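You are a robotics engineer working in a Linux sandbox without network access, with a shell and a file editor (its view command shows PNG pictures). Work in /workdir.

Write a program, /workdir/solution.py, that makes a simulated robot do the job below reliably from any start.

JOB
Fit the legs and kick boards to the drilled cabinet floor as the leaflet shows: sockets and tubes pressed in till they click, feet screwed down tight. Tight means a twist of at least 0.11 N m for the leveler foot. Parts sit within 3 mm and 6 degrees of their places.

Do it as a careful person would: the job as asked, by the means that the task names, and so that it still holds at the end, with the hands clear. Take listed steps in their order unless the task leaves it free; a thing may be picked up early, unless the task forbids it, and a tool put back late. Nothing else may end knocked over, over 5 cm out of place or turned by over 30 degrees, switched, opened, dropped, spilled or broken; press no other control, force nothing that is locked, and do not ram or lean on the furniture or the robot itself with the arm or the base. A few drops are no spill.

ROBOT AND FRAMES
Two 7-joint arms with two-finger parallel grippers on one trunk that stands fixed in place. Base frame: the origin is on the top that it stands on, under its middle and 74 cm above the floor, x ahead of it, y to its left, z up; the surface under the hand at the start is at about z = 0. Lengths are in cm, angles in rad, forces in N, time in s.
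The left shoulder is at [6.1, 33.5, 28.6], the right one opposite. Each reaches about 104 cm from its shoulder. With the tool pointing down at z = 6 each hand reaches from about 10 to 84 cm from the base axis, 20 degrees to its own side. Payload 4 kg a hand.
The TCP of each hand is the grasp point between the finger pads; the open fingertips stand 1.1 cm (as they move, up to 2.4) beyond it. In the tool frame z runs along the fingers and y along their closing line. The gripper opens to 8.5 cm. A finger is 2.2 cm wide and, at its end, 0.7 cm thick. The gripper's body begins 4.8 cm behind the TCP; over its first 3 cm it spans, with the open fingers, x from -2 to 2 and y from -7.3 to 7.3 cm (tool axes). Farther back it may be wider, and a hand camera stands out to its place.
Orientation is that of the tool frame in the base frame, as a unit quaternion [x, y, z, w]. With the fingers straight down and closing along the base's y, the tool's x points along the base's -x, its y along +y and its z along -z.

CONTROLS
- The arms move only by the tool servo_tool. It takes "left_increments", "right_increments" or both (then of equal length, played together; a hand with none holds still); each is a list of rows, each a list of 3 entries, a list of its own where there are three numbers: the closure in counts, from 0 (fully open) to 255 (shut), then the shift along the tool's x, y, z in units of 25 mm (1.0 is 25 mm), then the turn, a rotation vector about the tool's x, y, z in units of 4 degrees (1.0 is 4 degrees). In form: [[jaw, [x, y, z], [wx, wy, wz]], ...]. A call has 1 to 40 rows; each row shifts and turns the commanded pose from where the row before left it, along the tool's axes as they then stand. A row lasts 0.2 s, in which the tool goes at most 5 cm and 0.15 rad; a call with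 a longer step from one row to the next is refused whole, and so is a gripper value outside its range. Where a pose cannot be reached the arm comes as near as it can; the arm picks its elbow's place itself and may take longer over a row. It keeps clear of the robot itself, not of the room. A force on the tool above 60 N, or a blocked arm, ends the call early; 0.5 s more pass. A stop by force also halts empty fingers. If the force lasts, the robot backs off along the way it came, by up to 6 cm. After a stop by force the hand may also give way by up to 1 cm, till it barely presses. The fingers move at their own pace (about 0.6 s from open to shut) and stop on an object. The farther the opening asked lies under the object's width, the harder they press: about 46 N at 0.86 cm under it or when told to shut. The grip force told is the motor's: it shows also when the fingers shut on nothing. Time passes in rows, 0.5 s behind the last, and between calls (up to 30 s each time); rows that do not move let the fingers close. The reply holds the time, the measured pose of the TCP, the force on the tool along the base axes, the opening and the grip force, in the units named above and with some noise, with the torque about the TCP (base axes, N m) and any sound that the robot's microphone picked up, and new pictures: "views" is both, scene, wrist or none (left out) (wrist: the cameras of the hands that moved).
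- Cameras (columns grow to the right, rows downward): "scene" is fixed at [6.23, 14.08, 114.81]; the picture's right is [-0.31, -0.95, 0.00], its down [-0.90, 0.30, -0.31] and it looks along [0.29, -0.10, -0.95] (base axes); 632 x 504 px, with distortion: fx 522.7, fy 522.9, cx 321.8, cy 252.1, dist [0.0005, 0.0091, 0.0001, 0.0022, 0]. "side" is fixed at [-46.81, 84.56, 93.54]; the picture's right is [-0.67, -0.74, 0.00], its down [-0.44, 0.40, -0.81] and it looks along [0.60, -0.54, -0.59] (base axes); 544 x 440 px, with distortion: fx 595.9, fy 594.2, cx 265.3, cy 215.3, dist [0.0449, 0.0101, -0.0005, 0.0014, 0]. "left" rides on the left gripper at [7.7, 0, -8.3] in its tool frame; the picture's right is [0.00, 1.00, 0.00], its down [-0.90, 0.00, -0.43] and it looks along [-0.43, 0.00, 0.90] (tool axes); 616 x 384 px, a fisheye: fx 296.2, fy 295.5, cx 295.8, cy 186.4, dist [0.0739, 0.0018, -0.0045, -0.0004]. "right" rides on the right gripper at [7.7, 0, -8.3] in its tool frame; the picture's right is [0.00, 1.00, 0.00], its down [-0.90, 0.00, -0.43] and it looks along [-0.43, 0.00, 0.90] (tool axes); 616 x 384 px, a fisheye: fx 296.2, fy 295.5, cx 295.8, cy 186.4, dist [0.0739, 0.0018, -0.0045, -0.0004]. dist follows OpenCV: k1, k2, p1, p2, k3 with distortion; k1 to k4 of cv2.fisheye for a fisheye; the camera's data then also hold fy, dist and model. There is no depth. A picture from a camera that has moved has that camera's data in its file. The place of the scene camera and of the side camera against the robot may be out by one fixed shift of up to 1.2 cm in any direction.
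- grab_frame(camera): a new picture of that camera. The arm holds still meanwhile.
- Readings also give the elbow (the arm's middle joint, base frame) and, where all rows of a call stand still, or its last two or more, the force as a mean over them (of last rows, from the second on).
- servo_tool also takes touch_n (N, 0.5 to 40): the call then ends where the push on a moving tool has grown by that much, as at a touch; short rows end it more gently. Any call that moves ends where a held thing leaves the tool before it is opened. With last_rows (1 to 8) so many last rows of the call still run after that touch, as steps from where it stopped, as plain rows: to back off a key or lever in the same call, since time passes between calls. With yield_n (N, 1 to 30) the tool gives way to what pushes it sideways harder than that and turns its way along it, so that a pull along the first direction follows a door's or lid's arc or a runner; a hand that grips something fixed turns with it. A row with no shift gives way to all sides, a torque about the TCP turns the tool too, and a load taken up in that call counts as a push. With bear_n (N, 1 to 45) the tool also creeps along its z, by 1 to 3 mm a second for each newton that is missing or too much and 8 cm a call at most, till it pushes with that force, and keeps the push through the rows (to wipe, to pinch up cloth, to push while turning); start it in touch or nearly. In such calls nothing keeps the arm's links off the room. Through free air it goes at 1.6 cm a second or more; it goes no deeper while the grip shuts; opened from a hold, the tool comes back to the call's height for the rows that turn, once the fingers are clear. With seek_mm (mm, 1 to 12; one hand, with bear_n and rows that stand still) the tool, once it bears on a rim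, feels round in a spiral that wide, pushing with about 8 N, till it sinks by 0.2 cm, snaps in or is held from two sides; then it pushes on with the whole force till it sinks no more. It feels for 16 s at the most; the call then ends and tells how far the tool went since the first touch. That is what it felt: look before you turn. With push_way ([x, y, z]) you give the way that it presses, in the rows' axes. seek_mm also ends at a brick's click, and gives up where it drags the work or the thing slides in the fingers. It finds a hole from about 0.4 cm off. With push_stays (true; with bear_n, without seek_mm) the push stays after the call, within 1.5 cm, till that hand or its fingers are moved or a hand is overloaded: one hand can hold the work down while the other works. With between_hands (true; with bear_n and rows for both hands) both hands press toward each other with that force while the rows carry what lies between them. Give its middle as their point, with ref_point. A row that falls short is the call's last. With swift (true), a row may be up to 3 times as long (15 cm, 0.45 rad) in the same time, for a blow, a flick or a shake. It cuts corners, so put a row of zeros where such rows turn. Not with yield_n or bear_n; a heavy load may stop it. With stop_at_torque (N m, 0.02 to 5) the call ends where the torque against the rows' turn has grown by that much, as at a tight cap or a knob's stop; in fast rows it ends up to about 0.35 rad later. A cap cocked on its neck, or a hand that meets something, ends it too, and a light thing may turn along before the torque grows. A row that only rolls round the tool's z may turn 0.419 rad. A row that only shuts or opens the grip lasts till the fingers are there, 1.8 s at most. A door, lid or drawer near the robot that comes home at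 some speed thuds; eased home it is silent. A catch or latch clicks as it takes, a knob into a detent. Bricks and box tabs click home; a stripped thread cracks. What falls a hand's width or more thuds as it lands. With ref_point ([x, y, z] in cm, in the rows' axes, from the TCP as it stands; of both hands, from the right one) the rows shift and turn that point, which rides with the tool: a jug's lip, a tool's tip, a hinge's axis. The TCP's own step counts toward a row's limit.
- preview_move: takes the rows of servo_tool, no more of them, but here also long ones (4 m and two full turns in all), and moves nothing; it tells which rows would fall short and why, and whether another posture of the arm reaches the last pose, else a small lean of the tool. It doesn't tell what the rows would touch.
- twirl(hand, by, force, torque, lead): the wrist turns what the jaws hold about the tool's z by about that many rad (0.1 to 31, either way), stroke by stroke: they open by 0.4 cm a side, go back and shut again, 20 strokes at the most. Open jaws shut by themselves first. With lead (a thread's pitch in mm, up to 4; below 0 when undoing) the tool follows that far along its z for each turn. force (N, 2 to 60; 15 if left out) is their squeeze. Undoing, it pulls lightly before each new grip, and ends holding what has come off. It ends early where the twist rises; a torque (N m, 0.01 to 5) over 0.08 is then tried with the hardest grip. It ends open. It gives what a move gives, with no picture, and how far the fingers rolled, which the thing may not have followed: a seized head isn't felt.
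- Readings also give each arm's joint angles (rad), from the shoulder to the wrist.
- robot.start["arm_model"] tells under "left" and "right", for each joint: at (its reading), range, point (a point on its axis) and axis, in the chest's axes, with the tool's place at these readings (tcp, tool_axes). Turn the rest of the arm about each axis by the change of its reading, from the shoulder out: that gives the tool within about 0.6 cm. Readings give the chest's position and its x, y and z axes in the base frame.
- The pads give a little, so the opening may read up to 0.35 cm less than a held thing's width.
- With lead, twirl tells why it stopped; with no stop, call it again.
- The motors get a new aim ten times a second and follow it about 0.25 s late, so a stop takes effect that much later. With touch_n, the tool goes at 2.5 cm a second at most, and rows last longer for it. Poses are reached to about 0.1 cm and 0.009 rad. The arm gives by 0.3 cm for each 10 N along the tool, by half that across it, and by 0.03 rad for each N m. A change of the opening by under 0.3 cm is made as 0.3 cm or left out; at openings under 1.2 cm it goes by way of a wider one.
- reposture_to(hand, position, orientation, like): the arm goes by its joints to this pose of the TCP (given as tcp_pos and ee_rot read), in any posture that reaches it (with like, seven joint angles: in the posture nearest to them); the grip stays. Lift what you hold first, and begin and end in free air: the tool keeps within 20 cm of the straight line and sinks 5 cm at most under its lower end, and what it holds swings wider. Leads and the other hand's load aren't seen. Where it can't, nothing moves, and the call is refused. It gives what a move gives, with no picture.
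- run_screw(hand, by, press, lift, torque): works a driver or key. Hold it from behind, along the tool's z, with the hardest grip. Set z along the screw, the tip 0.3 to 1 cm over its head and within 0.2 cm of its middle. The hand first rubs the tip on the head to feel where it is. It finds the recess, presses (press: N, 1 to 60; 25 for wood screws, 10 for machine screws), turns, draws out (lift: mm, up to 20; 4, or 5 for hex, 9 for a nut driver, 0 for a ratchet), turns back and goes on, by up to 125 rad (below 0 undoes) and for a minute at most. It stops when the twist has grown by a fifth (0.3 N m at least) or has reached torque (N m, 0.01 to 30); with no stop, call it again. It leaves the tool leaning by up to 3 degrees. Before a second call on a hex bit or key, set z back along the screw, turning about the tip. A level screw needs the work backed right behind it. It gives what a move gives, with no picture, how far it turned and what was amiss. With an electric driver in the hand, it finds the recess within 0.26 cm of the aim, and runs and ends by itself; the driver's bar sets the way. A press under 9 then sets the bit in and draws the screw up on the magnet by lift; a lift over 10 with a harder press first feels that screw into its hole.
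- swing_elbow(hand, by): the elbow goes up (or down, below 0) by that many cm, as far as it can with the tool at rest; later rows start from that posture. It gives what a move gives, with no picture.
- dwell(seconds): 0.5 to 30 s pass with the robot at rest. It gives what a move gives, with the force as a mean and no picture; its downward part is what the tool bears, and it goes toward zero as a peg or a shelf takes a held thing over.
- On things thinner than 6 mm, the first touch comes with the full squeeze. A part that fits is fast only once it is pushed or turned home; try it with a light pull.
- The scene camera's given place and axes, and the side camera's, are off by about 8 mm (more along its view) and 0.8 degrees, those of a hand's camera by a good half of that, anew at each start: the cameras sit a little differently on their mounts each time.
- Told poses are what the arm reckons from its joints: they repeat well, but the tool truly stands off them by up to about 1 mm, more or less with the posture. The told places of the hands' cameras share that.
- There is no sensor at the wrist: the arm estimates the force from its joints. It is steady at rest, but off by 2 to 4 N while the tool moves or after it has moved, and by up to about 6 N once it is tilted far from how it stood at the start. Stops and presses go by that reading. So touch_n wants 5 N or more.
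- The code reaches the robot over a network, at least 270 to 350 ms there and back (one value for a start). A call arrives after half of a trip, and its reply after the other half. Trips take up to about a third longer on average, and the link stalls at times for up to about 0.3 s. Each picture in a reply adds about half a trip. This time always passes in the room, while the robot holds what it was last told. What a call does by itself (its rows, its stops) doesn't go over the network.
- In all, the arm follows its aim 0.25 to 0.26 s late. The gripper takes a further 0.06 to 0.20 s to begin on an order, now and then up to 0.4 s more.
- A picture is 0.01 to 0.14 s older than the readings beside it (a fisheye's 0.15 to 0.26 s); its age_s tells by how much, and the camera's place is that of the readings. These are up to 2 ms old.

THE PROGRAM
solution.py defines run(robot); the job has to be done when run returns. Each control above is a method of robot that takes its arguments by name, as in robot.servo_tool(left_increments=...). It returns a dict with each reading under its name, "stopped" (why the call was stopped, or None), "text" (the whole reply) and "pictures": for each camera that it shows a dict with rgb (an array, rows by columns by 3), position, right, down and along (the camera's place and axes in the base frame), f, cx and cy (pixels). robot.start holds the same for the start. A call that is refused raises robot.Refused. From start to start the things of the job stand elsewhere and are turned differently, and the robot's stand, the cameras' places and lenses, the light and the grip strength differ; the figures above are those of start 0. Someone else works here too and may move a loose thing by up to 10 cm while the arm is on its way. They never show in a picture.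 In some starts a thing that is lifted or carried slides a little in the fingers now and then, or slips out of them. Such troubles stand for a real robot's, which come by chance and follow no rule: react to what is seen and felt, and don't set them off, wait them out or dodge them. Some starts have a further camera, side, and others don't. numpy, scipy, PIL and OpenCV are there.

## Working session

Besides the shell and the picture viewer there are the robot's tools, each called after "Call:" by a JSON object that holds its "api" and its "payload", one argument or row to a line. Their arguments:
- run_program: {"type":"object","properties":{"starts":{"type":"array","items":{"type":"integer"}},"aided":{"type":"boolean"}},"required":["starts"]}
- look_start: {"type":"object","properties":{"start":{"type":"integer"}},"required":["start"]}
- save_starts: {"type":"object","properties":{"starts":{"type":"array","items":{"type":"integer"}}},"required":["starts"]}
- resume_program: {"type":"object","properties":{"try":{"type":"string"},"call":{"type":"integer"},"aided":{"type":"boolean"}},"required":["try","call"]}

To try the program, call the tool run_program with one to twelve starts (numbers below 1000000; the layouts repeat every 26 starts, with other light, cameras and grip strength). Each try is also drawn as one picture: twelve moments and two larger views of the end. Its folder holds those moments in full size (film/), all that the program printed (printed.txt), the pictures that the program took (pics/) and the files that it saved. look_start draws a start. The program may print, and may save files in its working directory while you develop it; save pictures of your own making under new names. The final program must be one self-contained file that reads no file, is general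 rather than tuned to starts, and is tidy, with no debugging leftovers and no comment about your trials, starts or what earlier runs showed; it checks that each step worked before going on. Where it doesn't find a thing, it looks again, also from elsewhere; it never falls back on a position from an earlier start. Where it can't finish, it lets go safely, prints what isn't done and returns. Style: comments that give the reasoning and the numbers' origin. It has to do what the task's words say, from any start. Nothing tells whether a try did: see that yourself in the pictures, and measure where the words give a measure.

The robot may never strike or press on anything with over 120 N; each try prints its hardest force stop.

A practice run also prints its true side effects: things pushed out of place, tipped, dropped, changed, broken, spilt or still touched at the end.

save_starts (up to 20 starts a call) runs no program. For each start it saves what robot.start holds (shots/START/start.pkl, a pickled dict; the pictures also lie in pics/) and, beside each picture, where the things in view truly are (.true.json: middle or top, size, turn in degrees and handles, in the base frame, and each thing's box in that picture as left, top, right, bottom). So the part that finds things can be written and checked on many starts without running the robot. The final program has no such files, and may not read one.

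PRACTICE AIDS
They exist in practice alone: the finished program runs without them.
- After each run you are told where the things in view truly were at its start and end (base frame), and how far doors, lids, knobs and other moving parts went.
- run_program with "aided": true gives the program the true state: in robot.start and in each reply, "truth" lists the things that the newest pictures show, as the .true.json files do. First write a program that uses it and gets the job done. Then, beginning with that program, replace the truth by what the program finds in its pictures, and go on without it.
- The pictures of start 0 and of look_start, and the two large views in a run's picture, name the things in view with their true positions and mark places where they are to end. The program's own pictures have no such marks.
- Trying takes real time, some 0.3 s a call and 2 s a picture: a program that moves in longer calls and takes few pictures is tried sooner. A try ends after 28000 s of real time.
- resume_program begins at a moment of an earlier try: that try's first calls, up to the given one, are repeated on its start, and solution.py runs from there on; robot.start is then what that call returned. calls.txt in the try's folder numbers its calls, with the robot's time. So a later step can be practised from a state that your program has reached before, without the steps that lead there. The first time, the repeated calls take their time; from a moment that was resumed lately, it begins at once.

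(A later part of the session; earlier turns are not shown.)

```bash
cd /workdir && cat src/p7_job.py; cat dev.py
```

```text
# ======================================================================== the job

# The leaflet's fifth step has both the short board and the connector. The board goes first: its clips
# then have only the tubes to find, and the connector slides down over the two boards' ends.
ORDER = ("socket", "tube", "long board", "short board", "connector", "foot")
TOUCH = 6                            # the force reading is off by up to 4 N while the tool moves
# A twist of 0.1 N m leaves a foot 12 degrees short of the end of its thread and 0.22 brings it there;
# much more only turns the loose floor on the table.
SNUG, TIGHT = 0.1, 0.25


class Job(Bench):
    """The leaflet's steps."""

    def run(self):
        try:
            self.survey()
            self.assemble()
            self.inspect()
        except Setback as trouble:
            print(f"Giving up: {trouble}.")
        self.finish()

    def missing(self, kind):
        return len(SEATS[kind]) - sum(part.home for part in self.fitted(kind))

    def assemble(self):
        """Fit one kind after another, looking again after each setback, till a part takes too many steps."""
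        troubled = False
        for kind in ORDER:
            steps = collections.Counter()            # by the number of parts still missing
            while self.missing(kind):
                steps[self.missing(kind)] += 1
                if steps[self.missing(kind)] > 12:
                    raise Setback(f"a {kind} cannot be fitted")
                try:
                    if troubled:
                        self.recover()
                    troubled = False
                    self.step(kind)
                except Setback as trouble:
                    print(f"Setback: {trouble}.")
                    troubled = True

    def step(self, kind):
        """Do the next thing toward fitting a kind."""
        for arm in self.arms:
            if arm.load:
                return self.carry_on(arm)
        for part in self.fitted():
            if not part.home:
                return self.screw(part) if part.kind == "foot" else self.press(part)
        for tube in self.loose("tube") if kind == "tube" else ():
            self.check_ends(tube)
        plan = self.choose(kind)
        if self.fetch(plan):
            if plan.goal.seat is None:
                self.set_down(plan.arm, plan.goal, plan.put)
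            else:
                self.insert(plan.arm, plan.goal.seat, plan.put)

    def inspect(self):
        """Look at the finished work, and tell of what does not show in its place."""
        views = self.look_over(place(self.floor.pose))
        if not self.follow_floor(views):
            raise Setback("the finished work is not to be seen")
        for part in self.fitted():
            over = 0 if part.kind in ("socket", "tube") else self.over_seat(part, views)
            if over is None or over > 0.3:
                print(f"A {part.kind} does not show in its place.")

    def finish(self):
        """Put down what is still held, take the hands clear, and tell what is not done."""
        for arm in self.arms:
            for action in (self.back_off, self.put_away, self.park):
                try:
                    action(arm)
                except Setback as trouble:
                    print(f"In clearing up: {trouble}.")
        left = [f"{self.missing(kind)} x {kind}" for kind in ORDER if self.missing(kind)]
        print(f"Not fitted: {', '.join(left)}." if left else "All parts are fitted.")

    # ---------------------------------------------------------------- planning

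    def seats(self, kind):
        """The free seats of a kind, as things in the poses in which they are let go."""
        free = [seat for seat in SEATS[kind] if not any(part.seat is seat for part in self.parts)]
        return [Thing(kind, self.floor.pose @ seat @ shift(PROUD.get(kind, 0) * Z), seat) for seat in free]

    def spots(self, part):
        """Places to set a part down: the floor's middle, and bare table in good reach."""
        cells = CELLS[::6, ::6].reshape(-1, 2)
        points = np.c_[cells, np.ones(len(cells))]
        room = np.min([solid.distance(points) for solid in
                       solids_of(self.things(part)) + POST + COLUMNS["left"] + COLUMNS["right"]], 0)
        bare = cv2.erode(self.bare, np.ones((19, 19)))[::6, ::6].ravel() > 0.5
        # With the fingers down, a hand reaches from 28 to 70 cm from its shoulder's axis.
        out = np.array([length(cells - arm.chain.points[0, :2]) for arm in self.arms])
        reach = np.minimum(np.minimum(out - 30, 66 - out), 5).clip(-10)
        worth = np.minimum(room, 10) + reach.max(0) + 0.3 * reach.min(0) - length(points - part.middle()) / 20
        worth[~bare | (room < 5)] = -np.inf
        spots = [place(self.floor.pose @ shift([0, 0, FLOOR_TOP]))]
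        while len(spots) < 7 and np.isfinite(worth.max()):
            spots.append(points[worth.argmax()] * [1, 1, 0])
            worth[length(points - spots[-1]) < 12] = -np.inf
        return spots

    def planner(self):
        return Planner(self.arms, lambda arm, part: self.obstacles(arm, part, parked=True))

    def choose(self, kind):
        planner, parts, seats = self.planner(), self.loose(kind), self.seats(kind)
        plan = planner.direct([part for part in parts if part.checked], seats)
        for part in parts:
            plan = plan or planner.staged(part, seats, self.spots(part))
        if not plan:
            raise Setback(f"no hand gets at a {kind}")
        return planner.smoothed(plan)

    def above(self, arm, stand, by):
        """The posture with the tool that far over a stand."""
        q = stand.q
        for share in (0.25, 0.5, 0.75, 1):
            q = arm.chain.follow(q, shift(share * by * Z) @ stand.tool, 4)
        return q

    # ---------------------------------------------------------------- picking up and setting down

    def fetch(self, plan):
        """Pick a part up, after a look at it from close by; false if that calls for a new plan."""
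        arm, part = plan.arm, plan.part
        self.focus = part
        arm.fingers(plan.pick.opening)
        self.go(arm, self.above(arm, plan.pick, LIFT))
        before = part.pose
        if not self.refit_part(part, [self.look(arm)]):
            self.parts.remove(part)
            raise Setback(f"a {part.kind} is not where it was")
        # A round part's spin about its own axis means nothing.
        moved = swung(before, part.pose, part.kind) if part.kind in ROUND else part.pose @ inv(before)
        tool = moved @ plan.pick.tool
        distance, angle = apart(tool, plan.pick.tool)
        if distance > 1.0 or angle > 10 * DEG or not (part.checked or plan.goal.seat is None):
            return False
        arm.exactly(shift(3.5 * Z) @ tool)
        part.tried.append(tool)
        if arm.rise(-3.5, 0.5, touch_n=TOUCH + 2) and plan.grip.pinch:
            arm.rise(-1.0, 0.1, touch_n=TOUCH)
        if arm.tool[2, 3] > tool[2, 3] + 0.3:
            raise Setback(f"the hand met something on its way to a {part.kind}")
        arm.fingers(0)
        if abs(arm.width - plan.grip.width + 0.1) > 0.4:
            arm.fingers(plan.pick.opening)
            raise Setback(f"the fingers missed a {part.kind}")
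        # Closing, the fingers bring the part to their middle and square with their pads.
        arm.load, arm.hold = part, centred(inv(arm.tool) @ part.pose, inv(tool) @ part.pose, part.kind)
        part.offered = 0
        arm.rise(LIFT)
        return True

    def refit_load(self, arm, view):
        """See how the load sits in the fingers: nearly as it was taken, unless it has clearly slid or turned.

        Left free, the fit trades depth and pitch against each other by 0.2 cm and 3 degrees.
        """
        part, cover, found = arm.load, self.cover(arm.load), []
        for slide, pitch, reach, doubt in ((0.05, 0.012, 8, 0), (0.5, 0.1, 12, 0.12), (1.0, 0.3, 30, 0.15)):
            part.pose = arm.tool @ arm.hold
            score = fit(part, [view], cover, [0.1 + slide, 0.08, slide, 0.01, pitch, 0.01], arm.tool, reach)
            found.append((score - doubt, part.pose))
        part.score, part.pose = max(found, key=lambda find: find[0])
        checked = part.checked
        if part.kind == "tube":
            self.read_ends(part, view)
        arm.hold = inv(arm.tool) @ part.pose
        if checked and not part.checked:
            raise Setback("a tube seems to be the wrong way round")

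    def tool_for(self, arm, goal):
        """The tool pose that has the load at a goal."""
        if arm.load.kind in ROUND:
            return swung(arm.load.pose, goal, arm.load.kind) @ arm.tool
        return goal @ inv(arm.hold)

    def set_down(self, arm, goal, stand):
        self.go(arm, self.above(arm, stand, 4))
        self.refit_load(arm, self.look(arm))
        # A tube whose ends have only now become known is laid down as it is held.
        pose = goal.pose if arm.load.pose[:3, 2] @ goal.pose[:3, 2] > 0 else goal.pose @ END_OVER
        arm.line(shift(1.0 * Z) @ self.tool_for(arm, pose), 1.0, touch_n=TOUCH + 2)
        arm.rise(-1.5, 0.1, touch_n=TOUCH)
        self.let_go(arm, stand.opening)

    def let_go(self, arm, opening):
        arm.load = None
        arm.fingers(opening)
        arm.rise(LIFT)

    # ---------------------------------------------------------------- fitting

    def target(self, kind, seat, view):
        """Where a part is to go, by a picture of the place: the connector where the boards truly meet."""
        pose = self.floor.pose @ seat
        if kind == "connector":
            boards = [board for board in self.fitted() if board.kind in BOARDS]
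            for board in boards:
                fit(board, [view], self.cover(board), [0.1, 0.1, 0.02, 0.003, 0, 0.01], reach=4)
            normals = np.array([board.pose[:2, 1] for board in boards])
            pose[:2, 3] = np.linalg.solve(normals, (normals * [place(board.pose)[:2] for board in boards]).sum(1))
            for board in boards:     # a channel has 0.1 cm of play each way, of which a board's end may take some
                along = carry(inv(board.pose), [place(pose)])[0, 0]
                gap = abs(along) - SHAPES[board.kind][0].half[0] - 0.9
                pose[:3, 3] += board.pose[:3, 0] * np.sign(along) * max(0.1 - gap, 0) / 2
        return pose

    def probe(self, arm, tool, start, end):
        """Feel downward from `start` over a tool pose to `end` over it; gives how far over it the tool stops."""
        arm.exactly(shift(start * Z) @ tool)
        arm.line(shift(end * Z) @ tool, 0.15, touch_n=TOUCH)
        return arm.tool[2, 3] - tool[2, 3]

    def enter(self, arm, seat):
        """Bring the load into the mouth of its seat; gives the tool pose that has it home.

        Where it lands on the rim, it is lifted, looked at again and tried a little to one side after
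        another: dragged over the rim, a long part would turn between the fingers.
        """
        kind, entry = arm.load.kind, ENTRY[arm.load.kind]
        ring, limit = turn(Z, np.array([0, 2, 4, 1, 3, 5]) * math.pi / 3)[:, :3, 0], entry - 0.4
        for i, aside in enumerate((0 * Z, 0 * Z, *(0.13 * ring), *(0.27 * ring))):
            view = self.check_floor(arm)
            self.refit_load(arm, view)
            tool = shift(aside) @ self.tool_for(arm, self.target(kind, seat, view))
            if kind == "foot" and i == 0:
                # Its stem sinks only 0.3 cm, so the rim's height is felt first, off to the side of a
                # finger, where the touch cannot tilt the foot.
                limit = self.probe(arm, tool @ shift(1.2 * Y), entry + 0.5, entry - 0.5) - 0.15
                arm.rise(0.7)
            if self.probe(arm, tool, entry + 0.5, entry - 1.0) < limit:
                return tool
            arm.rise(0.7)
        raise Setback(f"a {kind} does not go in")

    def insert(self, arm, seat, stand):
        """Bring the load to its seat, and home as far as that goes with the grip that it is held in."""
        part = self.focus = arm.load
        proud, clicks = PROUD.get(part.kind, 0), arm.clicks
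        part.offered += 1
        self.go(arm, self.above(arm, stand, ENTRY[part.kind] - proud + 2))
        tool = self.enter(arm, seat)
        if not arm.stopped:
            arm.line(shift((proud - 0.4 * (part.kind != "connector")) * Z) @ tool, 0.4, touch_n=TOUCH + 2)
        if part.kind in ("socket", "tube"):
            self.click_in(arm, clicks)
            part.home = True
        elif arm.tool[2, 3] - tool[2, 3] > proud + 0.3:
            arm.bear(12, 8)
        part.seat, part.pose = seat, shift(proud * (part.kind == "foot") * Z) @ self.floor.pose @ seat
        self.let_go(arm, stand.opening)
        view = self.check_floor(arm)
        if not part.home:
            part.home = self.confirm(part, view) < 0.15 and part.kind != "foot"

    def click_in(self, arm, clicks):
        """Push the load down harder and harder till one more click is heard; it takes up to 45 N."""
        for force in (35, 45):
            if arm.clicks == clicks:
                arm.bear(force, 5)
        if arm.clicks == clicks:     # the reading may flatter: the arm gives 1.7 cm at about 55 N
            start = arm.aim
            arm.rise(-1.7, 0.15)
            arm.line(start)
        if arm.clicks == clicks:
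            raise Setback(f"a {arm.load.kind} does not click")

    def confirm(self, part, view):
        """How far a part that has been put in its place stands over its seat."""
        over = self.over_seat(part, [view])
        if over is None:
            part.lost = True
            raise Setback(f"a {part.kind} has not stayed in its place")
        return over

    def reach_for(self, part, ways, plays):
        """Bring the handier hand over a fitted part, for one of the grips; gives the arm and its tool pose there."""
        self.focus = part
        stands = [(stand(arm, way, part, self.obstacles(arm, part, parked=True), plays), arm)
                  for way in ways for arm in self.arms]
        if not any(found for found, _ in stands):
            raise Setback(f"no hand gets at a {part.kind}")
        found, arm = min((pair for pair in stands if pair[0]), key=lambda pair: pair[0].cost)
        arm.fingers(found.opening)
        self.go(arm, self.above(arm, found, 5))
        before = part.middle()
        self.confirm(part, self.check_floor(arm))
        return arm, shift(part.middle() - before) @ found.tool

    def press(self, part):
        """Push a board or the connector down with shut fingertips, which also feel how high it stands."""
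        ways = [grip([0, 0, 10], 0, np.arange(0, 360, 30), pitch, 0, 0) for pitch in (0, -25, 25)]
        arm, tool = self.reach_for(part, ways, (0,))
        self.probe(arm, tool, 1.0, -4.0)
        arm.bear(20, 8)
        tips = pad_balls(arm.width)
        over = (carry(arm.tool, tips[:, :3])[:, 2] - tips[:, 3]).min() - FLOOR_TOP - height(part.kind)
        arm.rise(LIFT)
        if over > 0.25:
            raise Setback(f"a {part.kind} does not go down")
        part.home, part.pose = True, self.floor.pose @ part.seat

    def screw(self, foot):
        """Screw down a foot that lies on its tube, with the tool on its axis and the fingertips over the boards."""
        arm, tool = self.reach_for(foot, [grip([0, 0, 2.7], 4.8, np.arange(0, 360, 15), 0, 0.65, 0)], PUT_PLAYS)
        if self.probe(arm, tool, 2.5, 0) > 0.3:
            raise Setback("the hand met something on its way to a foot")
        # Run down gently, since the end of the thread comes at speed, and only then pull tight. A call
        # lasts a minute at most; the thread's three turns are 19 rad.
        left, torque, tight = 23.0, SNUG, False
        while left > 0.5 and not tight:
            risen = arm.twirl(left, torque)
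            left -= max(abs(arm.rolled), 0.5)
            tight, torque = risen and torque == TIGHT, TIGHT if risen else SNUG
        arm.rise(LIFT)
        foot.pose = self.floor.pose @ foot.seat
        if self.confirm(foot, self.check_floor(arm)) > 0.25 or not tight:
            raise Setback("a foot is not screwed down")
        foot.home = True

    # ---------------------------------------------------------------- after a setback

    def back_off(self, arm):
        if arm.tool[2, 3] < 30:
            arm.rise(LIFT)

    def recover(self):
        """Get the hands clear, then see how things stand."""
        for arm in self.arms:
            self.back_off(arm)
        self.parts = [part for part in self.parts if not part.lost]
        self.review(self.focus.middle())

    def carry_on(self, arm):
        """Bring a part that is still in the fingers to a seat once more, or else put it away."""
        part, way, planner = arm.load, held(arm), self.planner()
        found = [(planner.stand(arm, way, goal, part, PUT_PLAYS), goal.seat) for goal in self.seats(part.kind)]
        found = [pair for pair in found if pair[0]]
        if not found or not part.checked or part.offered > 1:
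            return self.put_away(arm)
        put, seat = min(found, key=lambda pair: pair[0].cost)
        self.insert(arm, seat, put)

    def put_away(self, arm):
        """Set the load, if any, down anywhere that the hand can as it holds it."""
        if not arm.load:
            return
        part, way, planner = arm.load, held(arm), self.planner()
        # For choice it is to rest as it was found; else it is let go as it hangs, just over the table.
        rests = [resting(part.kind, tilt) for tilt in ((90, 0, 180) if part.kind == "tube" else (0,))]
        hand = arm.hand_balls()
        lowest = min((carry(arm.tool, hand[:, :3])[:, 2] - hand[:, 3]).min() - 0.5,
                     carry(part.pose, balls(part.kind))[:, 2].min())
        rests.append(shift(-part.middle() * [1, 1, 0] - lowest * Z) @ part.pose)
        for rest, spot in itertools.product(rests, self.spots(part)[1:]):
            for pose in spun(shift(spot) @ rest, part.kind, 8):
                goal = Thing(part.kind, pose)
                put = planner.stand(arm, way, goal, part, PUT_PLAYS)
                if put:
                    return self.set_down(arm, goal, put)
        raise Setback(f"there is no place to set a {part.kind} down")


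def swung(before, after, kind):
    """The least motion that brings a round part's axis and middle from one pose to another."""
    axis = np.cross(before[:3, 2], after[:3, 2])
    swing = turn(unit(axis), math.atan2(length(axis), before[:3, 2] @ after[:3, 2]))
    return shift(Thing(kind, after).middle()) @ swing @ shift(-Thing(kind, before).middle())


def centred(measured, planned, kind):
    """A part's pose in the tool frame: along the pads as measured, across them as planned."""
    change = measured @ inv(planned)
    pitch = Rotation.from_matrix(change[:3, :3]).as_rotvec()[1]
    return shift(place(change) * [1, 0, 1]) @ turn(Y, pitch) @ planned


def run(robot):
    Job(robot).run()
# development harness: logs every call, keeps checkpoints and picture states
import sys; sys.path.insert(0,'/workdir')
import core, pickle, traceback, re, time
from core import *
np.set_printoptions(precision=2,suppress=True,linewidth=200)
KIND={'drilled cabinet floor':'floor','long kick board':'long board','short kick board':'short board','corner connector':'connector','leveler socket':'socket','leveler tube':'tube','leveler foot':'foot'}
LOG=open('log.txt','w'); S=dict(n=0,t=0,truth=[],job=None,looks=[],depth=0)
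def log(*a): print('  '*S['depth']+' '.join(str(x) for x in a),file=LOG,flush=True)
def rv(p): return Rotation.from_matrix(p[:3,:3]).as_rotvec()/DEG
class Proxy:
    def __init__(s,r): s.r=r; s.start=r.start; s.Refused=r.Refused
    def __getattr__(s,name):
        def f(**k):
            try: r=getattr(s.r,name)(**k)
            except s.Refused as e: log('REFUSED',name,e); raise
            S['n']+=1; S['t']=r.get('t',S['t']); S['last']=(name,k,r)
            if re.search('slip|slid|left the|drop|thud',r.get('text','')): log('TEXT',name,[l[:200] for l in r['text'].split('\n') if re.search('slip|slid|left the|drop|thud',l)])
            if name=='twirl': log('TWIRL',r.get('fingers rolled'),k['torque'],[l for l in r['text'].split('\n') if re.match('fingers|strokes|stopped|heard',l)],[(t['centre'],t['yaw'],t['tilt']) for t in r.get('truth',[]) if t['name']=='leveler foot' and t['centre'][2]>9])
            if 'truth' in r and r['truth']: S['truth']=r['truth']
            return r
        return f
def vs(t):
    c=t.middle()
    if t.kind in BOARDS: c=place(t.pose@shift([0,2.35,4.5]))
    if t.kind=='connector': c=place(t.pose@shift([.4,.4,4.5]))
    T=[u for u in S['truth'] if KIND.get(u['name'])==t.kind]
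    s='%s %s tilt %.1f sc %.2f'%(t.kind,c,math.acos(np.clip(t.pose[2,2],-1,1))/DEG,t.score)
    if T:
        u=min(T,key=lambda u:length(c-u['centre'])); s+=' ERR %s ttilt %s'%(c-u['centre'],u.get('tilt'))
        if t.kind not in ROUND: s+=' dyaw %.1f'%((heading(t.pose)/DEG-u['yaw']+180)%360-180)
    return s
def wrap(cls,name,before=None,after=None,quiet=False):
    if not hasattr(cls,name): return
    f=getattr(cls,name)
    def g(self,*a,**k):
        x=before(self,*a,**k) if before else None
        if not quiet: log('>',name,*[getattr(v,'side',getattr(v,'kind',v if isinstance(v,(str,int,float)) else '')) for v in a]); S['depth']+=1
        try:
            r=f(self,*a,**k)
            if after: after(self,r,x,*a,**k)
            return r
        except Setback as e:
            if not getattr(e,'seen',0): log('!! SETBACK',e); e.seen=1
            raise
        finally:
            if not quiet: S['depth']-=1
    setattr(cls,name,g)
def called(arm,r,x,control,aim,**k):
    rows=k.get(arm.side+'_increments',[]); d=inv(arm.tool)@aim
    o={a:b for a,b in k.items() if a not in(arm.side+'_increments','hand','position','orientation','like','push_way')}
    extra=[l for l in S['last'][2]['text'].split('\n') if re.search('heard|slip|reach|felt|went|sank|stopp|twist|left the',l) and 'increments' not in l]
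    log('#%d %.0fs %s %s%s %s'%(S['n'],S['t'],arm.side[0].upper(),control[:5],len(rows) or '',o or ''),'at',place(arm.tool),'off',place(aim)-place(arm.tool),'F',np.array(S['last'][2][arm.side+'_contact_force']).round(1),'w',arm.width,'q',arm.q.round(1) if control[0]=='r' or control=='twirl' else '',(arm.stopped or '').replace('the force on the tool changed by as much as was asked','TOUCH')[:90],' | '.join(extra)[:300])
wrap(Arm,'call',after=called,quiet=True)
def looked(job,v,x,arm):
    log('#%d look %d'%(S['n'],len(S['looks'])),arm.side)
    cv2.imwrite('look%03d.png'%len(S['looks']),v.rgb[...,::-1].astype(np.uint8))
    S['looks'].append(dict(n=S['n'],side=arm.side,picture={k:w for k,w in S['last'][2]['pictures'][arm.side].items() if k!='rgb'},truth=S['truth'],state=state(job)))
    pickle.dump(S['looks'][-1],open('look%03d.pkl'%(len(S['looks'])-1),'wb'))
def state(job):
    r=job.robot; job.robot=None
    for a in job.arms: a.robot=None
    b=pickle.dumps(job); job.robot=r
    for a in job.arms: a.robot=r
    return b
def restore(b,robot=None):
    job=pickle.loads(b); job.robot=robot
    for a in job.arms: a.robot=robot
    for p in job.things():
        for k,v in vars(Thing('tube',None)).items():
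            if not hasattr(p,k): setattr(p,k,v if k!='home' else p.seat is not None)
    for p in job.parts:
        if p.seat is not None: p.seat=min(SEATS[p.kind],key=lambda s:length(place(s)-place(p.seat)))
    return job
wrap(Job,'look',after=looked,quiet=True)
def checkpoint(job,*a):
    open('state%04d.pkl'%S['n'],'wb').write(state(job)); log('== checkpoint',S['n'],*a,'t',S['t'],'cpu %.0f'%time.process_time())
wrap(Job,'step',before=checkpoint)
wrap(Job,'survey',after=lambda j,r,x:[log(vs(t)) for t in j.things()])
wrap(Job,'choose',after=lambda j,p,x,*a:log('plan',p.arm.side,'cost %.1f grip %.1f'%(p.cost,p.grip.cost),p.part.middle(),'->',p.goal.middle(),'seat' if p.goal.seat is not None else 'STAGE','z',p.pick.tool[:3,2],p.put.tool[:3,2],'open',p.pick.opening,p.put.opening))
wrap(Job,'refit_part',after=lambda j,r,x,p,*a:log('part',vs(p),'moved',p.middle()-x),before=lambda j,p,*a:p.middle(),quiet=True)
wrap(Job,'refit_load',after=lambda j,r,x,a,*b:log('load',vs(a.load),'change',place(a.hold@inv(x)),rv(a.hold@inv(x)).round(1)),before=lambda j,a,*b:a.hold,quiet=True)
wrap(Job,'follow_floor',after=lambda j,r,x,*b:log('floor',r,vs(j.floor),'change',place(j.floor.pose)-place(x),rv(j.floor.pose@inv(x))),before=lambda j,*b:j.floor.pose,quiet=True)
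wrap(Job,'read_ends',after=lambda j,r,x,t,v:abs(t.bore-x)>1e-6 and log('ends %.2f -> %.2f'%(x,t.bore),t.middle(),t.pose[:3,2]),before=lambda j,t,v:t.bore,quiet=True)
wrap(Job,'review',after=lambda j,r,x,*a:[log(vs(t)) for t in j.things() if t.seat is None and t.kind in SEATS])
wrap(Job,'target',after=lambda j,r,x,k,seat,v:log('target',place(inv(j.floor.pose)@r),*[vs(b) for b in j.fitted() if b.kind in BOARDS]) if k=='connector' else 0,quiet=True)
wrap(Job,'over_seat',after=lambda j,r,x,p,*a:log('over',r if r is None else '%.2f'%r,vs(p)),quiet=True)
for n in ('put_away','press','inspect','carry_on','fetch','insert','set_down','screw','recover','find_again','finish','verify'): wrap(Job,n)
def main(robot,resume=None,then=None):
    p=Proxy(robot)
    try:
        if resume:
            folder,n=resume; S['n']=n
            job=restore(open('/workdir/runs/%s/state%04d.pkl'%(folder,n),'rb').read(),p)
            (then or Job.assemble)(job)
        else:
            job=Job(p); (then or Job.run)(job)
    except Exception:
        log(traceback.format_exc()); print(traceback.format_exc()[-600:])
    print('t',S['t'],'calls',S['n'],'cpu %.0f'%time.process_time())
```

```bash
cd /workdir && cat src/p2_arm.py; cat devlib.py; cat dev/mosaic.py; cat lg.sh ctx.sh; ls runs | tr '\n' ' '; df -h /workdir | tail -1
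```

```text
# ======================================================================== the robot's geometry

FULL_OPENING = 8.5
DOWN = turn(Y, math.pi)              # fingers down, the camera on the side of -x
# The hand camera in the tool frame: x to the picture's right, y down it, z along the view.
CAMERA = shift([7.7, 0, -8.3]) @ turn(Y, -math.asin(0.43)) @ turn(Z, math.pi / 2)


def tip_reach(opening):
    """How far the fingertips stand beyond the TCP: they swing on 5.67 cm links (fitted to touches)."""
    return math.sqrt(5.67 ** 2 - (max(opening, 1.1) / 2 - 0.55) ** 2) - 3.2


def pad_balls(opening):
    """The finger pads (2.2 x 0.7 x 3.8 cm) in the tool frame, as rows of x, y, z, radius."""
    y, tip = opening / 2, tip_reach(opening)
    one = [(x, y + 0.35, tip - back, 0.35) for x in (-0.75, 0, 0.75) for back in (0.35, 1.1, 2.0, 3.0)]
    one += [(x, y + out, tip, 0) for x in (-1.1, 1.1) for out in (0, 0.7)]
    return np.vstack([one, np.multiply(one, [1, -1, 1, 1])])


def body_balls(opening):
    """The rest of the hand likewise: links, palm, hand camera and the wrist's sensor housing."""
    y, tip = opening / 2, tip_reach(opening)
    knuckle, root = np.array([y + 2.2, tip - 5.0]), np.array([5.2 + y / 4, -8.4])
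    hinge, pivot = np.array([y + 0.7, tip - 4.6]), np.array([1.3, -7.6])
    one = [(0, y + 0.65, tip - 2.6, 0.7)]
    one += [(x, y + 1.1, tip - 3.8, 0.9) for x in (-0.5, 0.5)]
    one += [(x, *(knuckle + s * (root - knuckle)), 1.1) for x in (-0.5, 0.5) for s in (0, 0.35, 0.7, 1)]
    one += [(x, *(hinge + s * (pivot - hinge)), 1.0) for x in (-1, 1) for s in (0, 0.4, 0.8)]
    one += [(0, 2.0, -8.6, 2.6), (0, 4.2, -8.8, 1.7), (6.2, 2.8, -18.2, 2.2)]
    middle = [(0, 0, -10.8, 4.0), (0, 0, -14, 4.2), (5, 0, -11.5, 1.8), (8.2, 0, -9.4, 3.0),
              (6.2, 0, -18.2, 2.4)]
    return np.vstack([one, np.multiply(one, [1, -1, 1, 1]), middle])


class Chain:
    """One arm's kinematics, from the model that the robot tells."""

    def __init__(self, start, side):
        model, chest = start["arm_model"][side], np.array(start["chest position"])
        self.limits = np.array(model["range"])
        self.axes, self.points = unit(np.array(model["axis"])), np.array(model["point"]) + chest
        self.tool = shift(np.array(model["tcp"]) + chest)
        self.tool[:3, :3] = Rotation.from_matrix(np.transpose(model["tool_axes"])).as_matrix()
        # Refer all to zero readings, where the arm stands straight up with axes along z and y.
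        self.tool, self.points, self.axes = self.forward(-np.array(model["at"]))
        self.signs = np.sign(self.axes.sum(1))

    def forward(self, q):
        """The tool's pose, and a point and the axis of each joint."""
        q = np.asarray(q, float)
        link = np.tile(np.eye(4), q.shape[:-1] + (1, 1))
        points, axes = [], []
        for i, (point, axis) in enumerate(zip(self.points, self.axes)):
            points.append(link[..., :3, :3] @ point + place(link))
            axes.append(link[..., :3, :3] @ axis)
            link = link @ turn(axis, q[..., i])
            link[..., :3, 3] = points[-1] - link[..., :3, :3] @ point
        return link @ self.tool, np.stack(points, -2), np.stack(axes, -2)

    def follow(self, q, pose, steps=3):
        """Joints for a nearby pose by the least change, as the robot's servo finds them."""
        for _ in range(steps):
            tool, points, axes = self.forward(q)
            lever = np.cross(axes, place(tool)[..., None, :] - points)
            rows = np.concatenate([lever / 30, axes], -1)      # 30 cm count as much as 1 rad
            off = pose[..., :3, :3] @ np.swapaxes(tool[..., :3, :3], -1, -2)
            spin = (off - np.swapaxes(off, -1, -2))[..., [2, 0, 1], [1, 2, 0]] / 2
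            error = np.concatenate([(place(pose) - place(tool)) / 30, spin], -1)[..., None]
            q = q + (rows @ np.linalg.solve(np.swapaxes(rows, -1, -2) @ rows + 1e-3 * np.eye(6), error))[..., 0]
        return q

    def postures(self, poses):
        """Joints (n x 14 x 7) for n tool poses: seven leans of the elbow, the wrist bent either way.

        The closed form is that of a ball shoulder and a ball wrist; NaN where there is none.
        """
        upper, fore = self.points[3, 2] - self.points[1, 2], self.points[5, 2] - self.points[3, 2]
        shoulder = np.array([*self.points[0, :2], self.points[1, 2]])
        aside = self.points[2, 1] - self.points[0, 1], self.points[4, 1] - self.points[2, 1]
        wrist = (place(poses) - (self.tool[2, 3] - self.points[5, 2]) * poses[:, :3, 2] - shoulder)[:, None]
        q3 = np.array([0, -0.5, 0.5, -1.0, 1.0, -1.5, 1.5]) + 0 * wrist[..., 0]
        sideways = 0.0
        with np.errstate(invalid="ignore"):
            for _ in range(3):      # the links' small side offsets, by iteration
                square = (wrist ** 2).sum(-1) - aside[1] ** 2 - 2 * aside[0] * sideways + aside[0] ** 2
                q4 = np.arccos((square - upper ** 2 - fore ** 2) / (2 * upper * fore)) + 0 * q3
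                sideways = fore * np.sin(q4) * np.sin(q3) + aside[1] * np.cos(q3) + aside[0]
            ahead = fore * np.sin(q4) * np.cos(q3) - aside[1] * np.sin(q3)
            out = np.sqrt(wrist[..., 0] ** 2 + wrist[..., 1] ** 2 - sideways ** 2)
            q1 = np.arctan2(wrist[..., 1], wrist[..., 0]) - np.arctan2(sideways, out)
            q2 = np.arctan2(out, wrist[..., 2]) - np.arctan2(ahead, upper + fore * np.cos(q4))
            arm = turn(Z, q1) @ turn(Y, q2) @ turn(Z, q3) @ turn(Y, q4)
            rest = np.swapaxes(arm[..., :3, :3], -1, -2) @ poses[:, None, :3, :3] @ self.tool[:3, :3].T
            q5, q6 = np.arctan2(rest[..., 1, 2], rest[..., 0, 2]), np.arccos(rest[..., 2, 2])
            q7 = np.arctan2(rest[..., 2, 1], -rest[..., 2, 0])
            q = np.concatenate([np.stack([q1, q2, q3, q4, q5, q6, q7], -1),
                                np.stack([q1, q2, q3, q4, q5 + math.pi, -q6, q7 + math.pi], -1)], 1)
            return (q * self.signs + math.pi) % (2 * math.pi) - math.pi

    def room(self, q):
        """How far the joint nearest to its end is from it."""
        return np.minimum(q - self.limits[:, 0], self.limits[:, 1] - q).min(-1)

    # Balls along the links, as shares of the way from one joint's point to another's.
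    LINKS = np.array([(1, 3, 0, 7.0), (1, 3, 0.2, 6.3), (1, 3, 0.4, 5.3), (1, 3, 0.6, 5.3), (1, 3, 0.8, 6.3),
                      (3, 5, 0, 7.0), (3, 5, 0.22, 5.8), (3, 5, 0.44, 4.6), (3, 5, 0.63, 4.6),
                      (3, 5, 0.82, 5.2), (5, 6, 0, 5.8), (5, 6, 0.3, 5.0), (5, 6, 0.58, 4.3),
                      (5, 6, 0.82, 4.3)])

    def link_balls(self, q):
        """Middles and radii of the balls that cover the arm from the shoulder to the hand."""
        points = self.forward(q)[1]
        a, b = points[..., self.LINKS[:, 0].astype(int), :], points[..., self.LINKS[:, 1].astype(int), :]
        return a + self.LINKS[:, 2:3] * (b - a), self.LINKS[:, 3]

# development only: fake robot start + logging wrapper
import pickle, numpy as np
class FakeRobot:
    class Refused(Exception): pass
    def __init__(s,i): s.start=pickle.load(open(f'/workdir/shots/{i}/start.pkl','rb'))
import glob, math
import core
from core import *
KIND={'drilled cabinet floor':'floor','long kick board':'long board','short kick board':'short board','corner connector':'connector','leveler socket':'socket','leveler tube':'tube','leveler foot':'foot'}
def true_thing(t):
    k=KIND[t['name']]; c=np.array(t['centre']); yaw=t['yaw']*DEG
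    if k=='floor': p=flat(c[0],c[1],yaw)
    elif k in BOARDS: p=flat(c[0],c[1],yaw,c[2]-4.5)@shift([0,-2.35,0])
    elif k=='connector': p=flat(c[0],c[1],yaw,c[2]-4.5)@shift([-.4,-.4,0])
    elif k=='tube' and t['tilt']>60: p=flat(c[0],c[1],yaw,c[2])@turn(Y,math.pi/2)@shift([0,0,-4.55])
    else: p=shift(c-[0,0,height(k)/2])
    th=Thing(k,p); th.true=t; return th
class Stub:
    class Refused(Exception): pass
def surveys(): return sorted(glob.glob('/workdir/runs/*/survey.pkl'),key=lambda f:int(f.split('start')[1].split('/')[0]))
def load_survey(f):
    if isinstance(f,int): f=glob.glob(f'/workdir/runs/*_start{f}/survey.pkl')[0]
    D=pickle.load(open(f,'rb')); r=Stub(); r.start=D['start']
    arms={s:Arm(r,s) for s in ('left','right')}; views=[]
    for d in D['data']:
        for s,a in arms.items(): a.q,a.tool,a.width=d['q'][s],d['tool'][s],d['width'][s]
        v=View(d['picture'],arms[d['side']],arms.values()); v.tag=d['tag']; views.append(v)
    tr=[]
    for t in D['truth']:
        if t['name'] in KIND and not any(u.true['name']==t['name'] and length(np.subtract(u.true['centre'],t['centre']))<1 for u in tr): tr.append(true_thing(t))
    return arms,views,tr
def grid(ims,cols,out='/workdir/v/a.png',sc=1):
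    ims=[cv2.resize(np.clip(i,0,255).astype(np.uint8),None,fx=sc,fy=sc,interpolation=cv2.INTER_AREA if sc<1 else cv2.INTER_CUBIC) for i in ims]
    ims=[np.dstack([i]*3) if i.ndim==2 else i for i in ims]
    H=max(i.shape[0] for i in ims);W=max(i.shape[1] for i in ims)
    ims=[cv2.copyMakeBorder(i,0,H-i.shape[0],0,W-i.shape[1],0) for i in ims]
    while len(ims)%cols: ims.append(ims[0]*0)
    cv2.imwrite(out,np.vstack([np.hstack(ims[i:i+cols]) for i in range(0,len(ims),cols)])[...,::-1])
def draw(view,things,solids=(),zoom=None,size=60,sc=4,reach=2):
    """picture (crop round zoom point) with model edges in green and found edges in red"""
    im=view.rgb
    if zoom is not None:
        c=view.pixels(np.asarray(zoom,float)); x0,y0=int(c[0])-size,int(c[1])-size
        im=cv2.warpAffine(im,np.float32([[sc,0,-(x0-.5)*sc-.5],[0,sc,-(y0-.5)*sc-.5]]),(2*size*sc,2*size*sc),flags=cv2.INTER_CUBIC)
    else: x0=y0=0; im=cv2.resize(im,None,fx=sc,fy=sc,interpolation=cv2.INTER_CUBIC)
    im=np.ascontiguousarray(255*(np.clip(im,0,255)/255)**0.7).astype(np.uint8)
    for t in things:
        f=edges(t,view,list(solids),reach)
        for p,m,s in zip(view.pixels(f.points),f.miss,f.strength):
            u=(p-[x0,y0]+.5)*sc-.5
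            cv2.circle(im,(int(round(u[0])),int(round(u[1]))),1,(0,255,0) if s>.3 and abs(m)<.8 else (255,255,0) if s>.3 else (255,0,0),-1)
    return im
def calibrated(f):
    arms,views,tr=load_survey(f)
    T=[t for t in tr if t.kind=='floor'][0]; fl=Thing('floor',T.pose)
    for r in (14,5): fit(fl,views,[],[2,2,0,0,0,.1],reach=r,mounts=list(arms.values()))
    return arms,views,tr,fl
np.set_printoptions(precision=2,suppress=True,linewidth=170)
def load_look(run,i):
    """-> job (state just before the fit), view, truth"""
    import os
    d=glob.glob(f'/workdir/runs/{run}*')[0] if not os.path.isdir(f'/workdir/runs/{run}') else f'/workdir/runs/{run}'
    L=pickle.load(open(f'{d}/look{i:03d}.pkl','rb')); job=pickle.loads(L['state'])
    for p in job.things():
        for k,v in vars(Thing('tube',None)).items():
            if not hasattr(p,k): setattr(p,k,v if k!='home' else p.seat is not None)
    for p in job.parts:
        if p.seat is not None: p.seat=min(SEATS[p.kind],key=lambda s:length(place(s)-place(p.seat)))
    pic=dict(L['picture'],rgb=cv2.imread(f'{d}/look{i:03d}.png')[...,::-1])
    arm=[a for a in job.arms if a.side==L['side']][0]
    return job,View(pic,arm,job.arms),L['truth']
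def nearest(job,xy,kind=None): return min([p for p in job.parts if kind in (None,p.kind)],key=lambda p:length(p.middle()[:2]-xy))
import sys; sys.path.insert(0,'/workdir')
from devlib import *
ims=[]
for run in sys.argv[1:]:
    job,_,_=load_look(run,14); racks=[t for t in job.furniture if t.kind=='racks'][0]
    views=[load_look(run,i)[1] for i in range(8)]
    for v in views: v.arm=[a for a in job.arms if a.side==v.arm.side][0]
    g=np.stack(np.meshgrid(np.arange(60,-70,-.4),np.arange(120,-70,-.4),0,indexing='ij'),-1)[:,:,0]
    P=carry(racks.pose,g.reshape(-1,3)).reshape(g.shape); tot=0; w=1e-6
    for v in views:
        px=v.pixels(P); d=length(P-place(v.pose)); ok=(v.sample(v.depth,np.round(px))>d)*(45/d)**6
        tot=tot+ok[...,None]*v.sample(v.rgb,px); w=w+ok
    im=np.ascontiguousarray((tot/w[...,None]).astype(np.uint8))
    for x in range(-60,61,20): cv2.line(im,(0,int((60-x)/.4)),(8,int((60-x)/.4)),(255,255,0)); cv2.putText(im,str(x),(9,int((60-x)/.4)+4),0,.35,(255,255,0))
    for y in range(-60,121,20): cv2.line(im,(int((120-y)/.4),0),(int((120-y)/.4),8),(255,255,0)); cv2.putText(im,str(y),(int((120-y)/.4)-8,19),0,.35,(255,255,0))
    ims.append(im); print(run,place(racks.pose),heading(racks.pose)/DEG)
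grid(ims,3,sc=1)
#!/bin/sh
# lg.sh run from-pattern [n]: compact log
sed -n "/$2/,\$p" runs/$1/log.txt | sed -e 's/the force on the tool changed by as much as was asked.*/TOUCH/' -e 's/  */ /g' -e 's/\[ /[/g' -e 's/ \]/]/g' | head -${3:-100} | cut -c1-${4:-230}
#!/bin/sh
# ctx.sh RUN PATTERN before after [nth] [cols]
n=$(grep -n -- "$2" runs/$1/log.txt | sed -n "${5:-1}p" | cut -d: -f1)
sed -n "$((n-$3)),$((n+$4))p" runs/$1/log.txt | sed -e 's/stopped in row \([0-9]*\) ([a-z]* hand): TOUCH.*/TOUCH r\1/' -e 's/  */ /g' -e 's/\[ /[/g' -e 's/ \]/]/g' -e "s/'touch_n'/t/" -e 's/ q $//' | cut -c1-${6:-190}
003_start0 004_start0 006_start0 007_start4 008_start0 008_start8 009_start105 009_start106 009_start107 009_start108 009_start109 009_start110 009_start111 009_start112 009_start113 009_start114 009_start115 009_start116 010_start117 010_start118 010_start119 010_start120 010_start121 010_start122 010_start123 010_start124 010_start125 010_start126 010_start127 010_start128 011_start0 011_start2 011_start9 012_start0 012_start10 012_start13 012_start2 012_start7 012_start9 013_start7 014_start0 014_start2 014_start9 015_start0 015_start3 015_start4 015_start8 016_start1 016_start11 016_start12 016_start14 016_start18 016_start21 016_start23 016_start24 016_start3 016_start4 016_start5 016_start6 /dev/vda        252G  4.3G   77G   6% /
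```

```bash
cd /workdir && for r in runs/01[1-6]*; do echo "$r: $(grep -c 'SETBACK' $r/log.txt) setbacks; $(grep 'TEXT' $r/log.txt | grep -o 'slid[a-z ]*\|left the tool\|thud[a-z ]*' | sort | uniq -c | tr '\n' ' ')"; done; cat runs/016_start4/printed.txt | head -20; ls runs/016_start4 | grep -v 'look\|state'
```

```text
runs/011_start0: 1 setbacks; 
runs/011_start2: 1 setbacks; 
runs/011_start9: 1 setbacks; 
runs/012_start0: 1 setbacks; 
runs/012_start10: 4 setbacks; 
runs/012_start13: 8 setbacks; 
runs/012_start2: 19 setbacks; 
runs/012_start7: 5 setbacks; 
runs/012_start9: 7 setbacks; 
runs/013_start7: 0 setbacks; 
runs/014_start0: 0 setbacks; 
runs/014_start2: 0 setbacks; 
runs/014_start9: 0 setbacks; 
runs/015_start0: 11 setbacks; 
runs/015_start3: 13 setbacks; 
runs/015_start4: 1 setbacks; 
runs/015_start8: 2 setbacks; 
runs/016_start1: 0 setbacks; 
runs/016_start11: 10 setbacks;       1 left the tool       2 thud 
runs/016_start12: 12 setbacks; 
runs/016_start14: 21 setbacks; 
runs/016_start18: 0 setbacks; 
runs/016_start21: 20 setbacks; 
runs/016_start23: 13 setbacks;       1 left the tool 
runs/016_start24: 25 setbacks; 
runs/016_start3: 0 setbacks; 
runs/016_start4: 12 setbacks;       3 left the tool 
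runs/016_start5: 12 setbacks;       1 left the tool 
runs/016_start6: 0 setbacks; 
Setback: a tube has slipped out of the fingers.
Setback: a tube has slipped out of the fingers.
Setback: a tube is not where it was.
Setback: a tube is not where it was.
Setback: a tube is not where it was.
Setback: a tube is not where it was.
Setback: a tube is not where it was.
Setback: the right arm was stopped on its way: stopped (right hand): the held thing left the tool; the commanded pose is now the measured one.
Setback: a tube is not where it was.
Setback: a tube is not where it was.
Setback: a tube is not where it was.
Setback: the right arm was stopped on its way: stopped (right hand): the arm was blocked (hand on something outside); the commanded pose is now the measured one.
Giving up: a tube cannot be fitted.
Not fitted: 2 x tube, 1 x long board, 1 x short board, 1 x connector, 4 x foot.
t 815.1 calls 318 cpu 63
calls.txt
film
film.png
log.txt
pics
printed.txt
solution.py
```

View /workdir/start0/pics/000_scene.png

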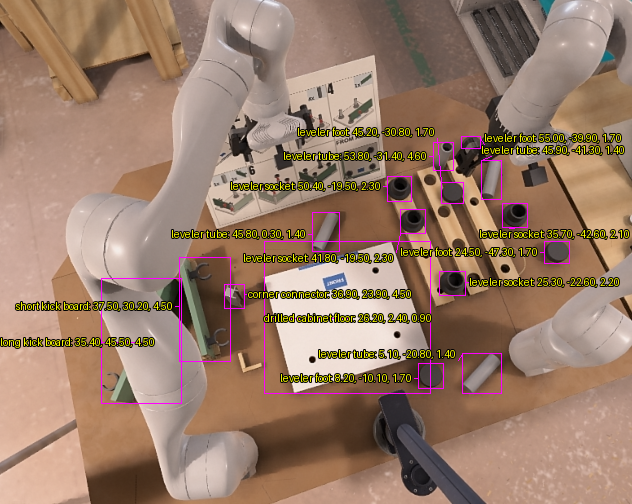

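```bash
cd /workdir && for r in 016_start4 016_start5 016_start11 016_start23; do echo "== $r"; n=$(grep -c 'TEXT.*left the' runs/$r/log.txt); for i in $(seq 1 $n); do ./ctx.sh $r 'TEXT.*left the' 4 1 $i 170; echo; done; done 2>&1 | head -70
```

```text
== 016_start4
 #158 389s L servo10 {t: 6} at [28.98 -13.71 3.63] off [0.04 0.01 -0.57] F [-0.3 -0.9 1.5] w 4.2 q TOUCH r9
 #159 390s L servo1 at [29.02 -13.77 3.78] off [-0.04 0.06 -0.15] F [-0.3 -0.1 3.9] w 2.72
 #160 392s L servo4 at [28.94 -13.64 10.63] off [0.04 -0.07 -0.] F [0.1 -1.6 -1.3] w 2.72
 > set_down left tube 
 TEXT reposture_to ['stopped (left hand): the held thing left the tool; the commanded pose is now the measured one']
 !! SETBACK a tube has slipped out of the fingers

 part tube [36.7 -34.4 1.39] tilt 89.3 sc 0.68 ERR [0. 0. -0.01] ttilt 90 moved [-0.05 0.05 0.]
 #195 474s R servo3 at [35.61 -36.07 6.87] off [-0.04 -0.05 0.01] F [-1.2 0.4 -0.5] w 5.4
 #196 476s R servo7 {t: 8} at [35.55 -36.09 3.3] off [0.02 -0.03 0.08] F [-4. -0.3 0.7] w 5.4
 #197 478s R servo1 at [35.54 -36.09 3.31] off [0.03 -0.03 0.07] F [-4.1 -0.1 1.2] w 2.77
 TEXT servo_tool ['stopped in row 4 (right hand): the held thing left the tool; the commanded pose is now the measured one']
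 !! SETBACK a tube has slipped out of the fingers

 tube [35.99 -34.44 1.42] tilt 90.7 sc 0.69 ERR [0.09 -0.04 0.02] ttilt 90
 tube [30.28 -53.89 1.39] tilt 90.1 sc 0.48 ERR [-5.62 -19.49 -0.01] ttilt 90
== checkpoint 282 tube t 731.1 cpu 56
> step tube
 TEXT reposture_to ['stopped (right hand): the held thing left the tool; the commanded pose is now the measured one']
 #283 734s R repos at [37.16 -86.79 28.61] off [-20.38 15.12 6.33] F [-1.3 0.1 1.5] w 5.57 q [-1.3 0.6 0. 1.3 -0.7 1.1 1.5] stopped (right hand): the held thing left the 

== 016_start5
 part connector [35.65 32.26 4.48] tilt 0.0 sc 0.59 ERR [-0.05 -0.04 -0.02] ttilt 0 dyaw 0.2 moved [-0.04 -0.05 -0.01]
 #267 589s L servo3 at [35.81 32.59 13.03] off [0.05 0.03 -0.] F [0.4 0. -0.1] w 5.2
 #268 591s L servo7 {t: 8} at [35.82 32.57 9.5] off [0.04 0.05 0.03] F [0. 0.1 1.3] w 5.2
 #269 593s L servo1 at [35.84 32.57 9.53] off [0.02 0.05 -0.] F [0.2 0.1 1.5] w 2.56
 TEXT servo_tool ['stopped in row 4 (left hand): the held thing left the tool; the commanded pose is now the measured one']
 !! SETBACK a connector has slipped out of the fingers

== 016_start11
 #235 546s R servo1 at [37.75 -16.09 11.92] off [0.01 -0.04 -0.] F [0.4 1.7 0.1] w 2.68
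 #236 548s R servo10 {t: 6} at [37.75 -16.08 10.46] off [0.01 -0.05 -0.04] F [-0.2 1.4 1.4] w 2.68
 #237 550s R servo5 {t: 8} at [37.76 -16.07 9.] off [-0. -0.06 -0.48] F [-0.2 0.9 1.1] w 2.68 q TOUCH r5
 #238 552s R servo5 {'bear_n': 35} at [37.9 -15.9 8.79] off [-0.14 -0.17 0.21] F [0.1 3.4 32.1] w 2.6
 TEXT servo_tool ['stopped in row 5 (right hand): the held thing left the tool; the commanded pose is now the measured one']
 !! SETBACK a tube has slipped out of the fingers

== 016_start23
 #215 535s R servo10 {t: 6} at [39.63 -13.68 3.64] off [-0.03 -0.05 -0.61] F [0.4 0.3 0.1] w 4.2 q TOUCH r9
 #216 537s R servo1 at [39.65 -13.65 3.79] off [-0.02 -0.03 -0.15] F [0.5 -0.1 1.6] w 2.73
 #217 539s R servo4 at [39.62 -13.71 10.6] off [0.01 0.03 0.04] F [0.1 0.4 -3.8] w 2.73
 > set_down right tube 
 TEXT reposture_to ['stopped (right hand): the held thing left the tool; the commanded pose is now the measured one']
 !! SETBACK a tube has slipped out of the fingers
```

```bash
cd /workdir && cat /tmp/c.py; python3 /tmp/c.py 016_start1 016_start3 016_start6 016_start18 016_start21 015_start8 2>&1 | cut -c1-260 | head -30; cat runs/01[56]*/log.txt | grep -o 'stopped[^|]*' | sed -e 's/row [0-9]*/row N/' -e 's/left\|right/X/' | cut -c1-110 | sort | uniq -c | sort -rn | head -20
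```

```text
import pickle,glob,sys
for r in sys.argv[1:]:
    out=[]
    for f in sorted(glob.glob(f'/workdir/runs/{r}/look*.pkl')):
        L=pickle.load(open(f,'rb')); T={t['name']:t for t in L['truth']}
        c,fl=T.get('corner connector'),T.get('drilled cabinet floor')
        if c and fl and 6<c['centre'][2]<14:
            d=lambda n,o=0: int((T[n]['yaw']-fl['yaw']+o+180)%360-180) if n in T else '?'
            s=f"{int(fl['yaw'])}:{d('corner connector')}({d('long kick board')},{d('short kick board',90)})"
            if not out or out[-1][1]!=s: out.append((L['n'],s))
    print(r,' '.join(f'#{n} {s}' for n,s in out))
016_start1 #269 -93:-5(0,0) #295 -93:3(1,0) #305 -92:3(0,0) #323 -92:2(0,0) #333 -92:3(0,0) #354 -92:2(0,0) #364 -93:3(1,1)
016_start3 #306 -84:-5(0,0) #324 -84:1(1,0) #334 -84:0(0,0) #362 -85:1(0,0) #383 -85:0(0,0) #393 -86:1(0,0)
016_start6 #288 -97:9(0,0) #317 -97:8(0,-1) #338 -98:7(0,0) #395 -98:6(0,0) #406 -100:6(0,-1)
016_start18 #320 0:-6(0,1) #356 -3:-6(0,1) #387 -5:-6(0,0) #415 -6:-5(1,1)
016_start21 #278 -99:6(0,0) #470 -100:7(0,0) #500 -100:6(0,0)
015_start8 #317 -48:-1(0,0) #346 -51:-1(0,0) #392 -51:-1(0,-1) #402 -52:-1(0,0)
     52 stopped: the twist at the wrist rose to the torque asked for
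     37 stopped in row N (X hand): TOUCH; the commanded pose now lies on the row's line, as fa stopped in row 5 (right
     33 stopped in row N (X hand): TOUCH; the commanded pose now lies on the row's line, as fa stopped in row 2 (right
     28 stopped in row N (X hand): TOUCH; the commanded pose now lies on the row's line, as far stopped in row 2 (left
     16 stopped in row N (X hand): TOUCH; the commanded pose now lies on the row's line, as fa stopped in row 7 (right
     14 stopped in row N (X hand): TOUCH; the commanded pose now lies on the row's line, as far stopped in row 7 (left
     12 stopped in row N (X hand): TOUCH; the commanded pose now lies on the row's line, as far stopped in row 5 (left
     10 stopped in row N (X hand): TOUCH; the commanded pose now lies on the row's line, as fa stopped in row 4 (right
      9 stopped in row N (X hand): the arm was blocked (hand on something outside); the comman stopped in row 1 (right
      9 stopped in row N (X hand): TOUCH; the commanded pose now lies on the row's line, as far stopped in row 9 (left
      9 stopped in row N (X hand): TOUCH; the commanded pose now lies on the row's line, as fa stopped in row 8 (right
      9 stopped in row N (X hand): TOUCH; the commanded pose now lies on the row's line, as fa stopped in row 6 (right
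      9 stopped in row N (X hand): TOUCH; the commanded pose now lies on the row's line, as fa stopped in row 14 (left
      9 stopped in row N (X hand): TOUCH; the commanded pose now lies on the row's line, as fa stopped in row 11 (left
      7 stopped in row N (X hand): TOUCH; the commanded pose now lies on the row's line, as far stopped in row 8 (left
      7 stopped in row N (X hand): TOUCH; the commanded pose now lies on the row's line, as f stopped in row 10 (right
      6 stopped in row N (X hand): TOUCH; the commanded pose now lies on the row's line, as fa stopped in row 9 (right
      5 stopped in row N (X hand): the arm was blocked (hand on something outside); the comman stopped in row 2 (right
      5 stopped in row N (X hand): TOUCH; the commanded pose now lies on the row's line, as far stopped in row 6 (left
      5 stopped in row N (X hand): TOUCH; the commanded pose now lies on the row's line, as f stopped in row 14 (right
```

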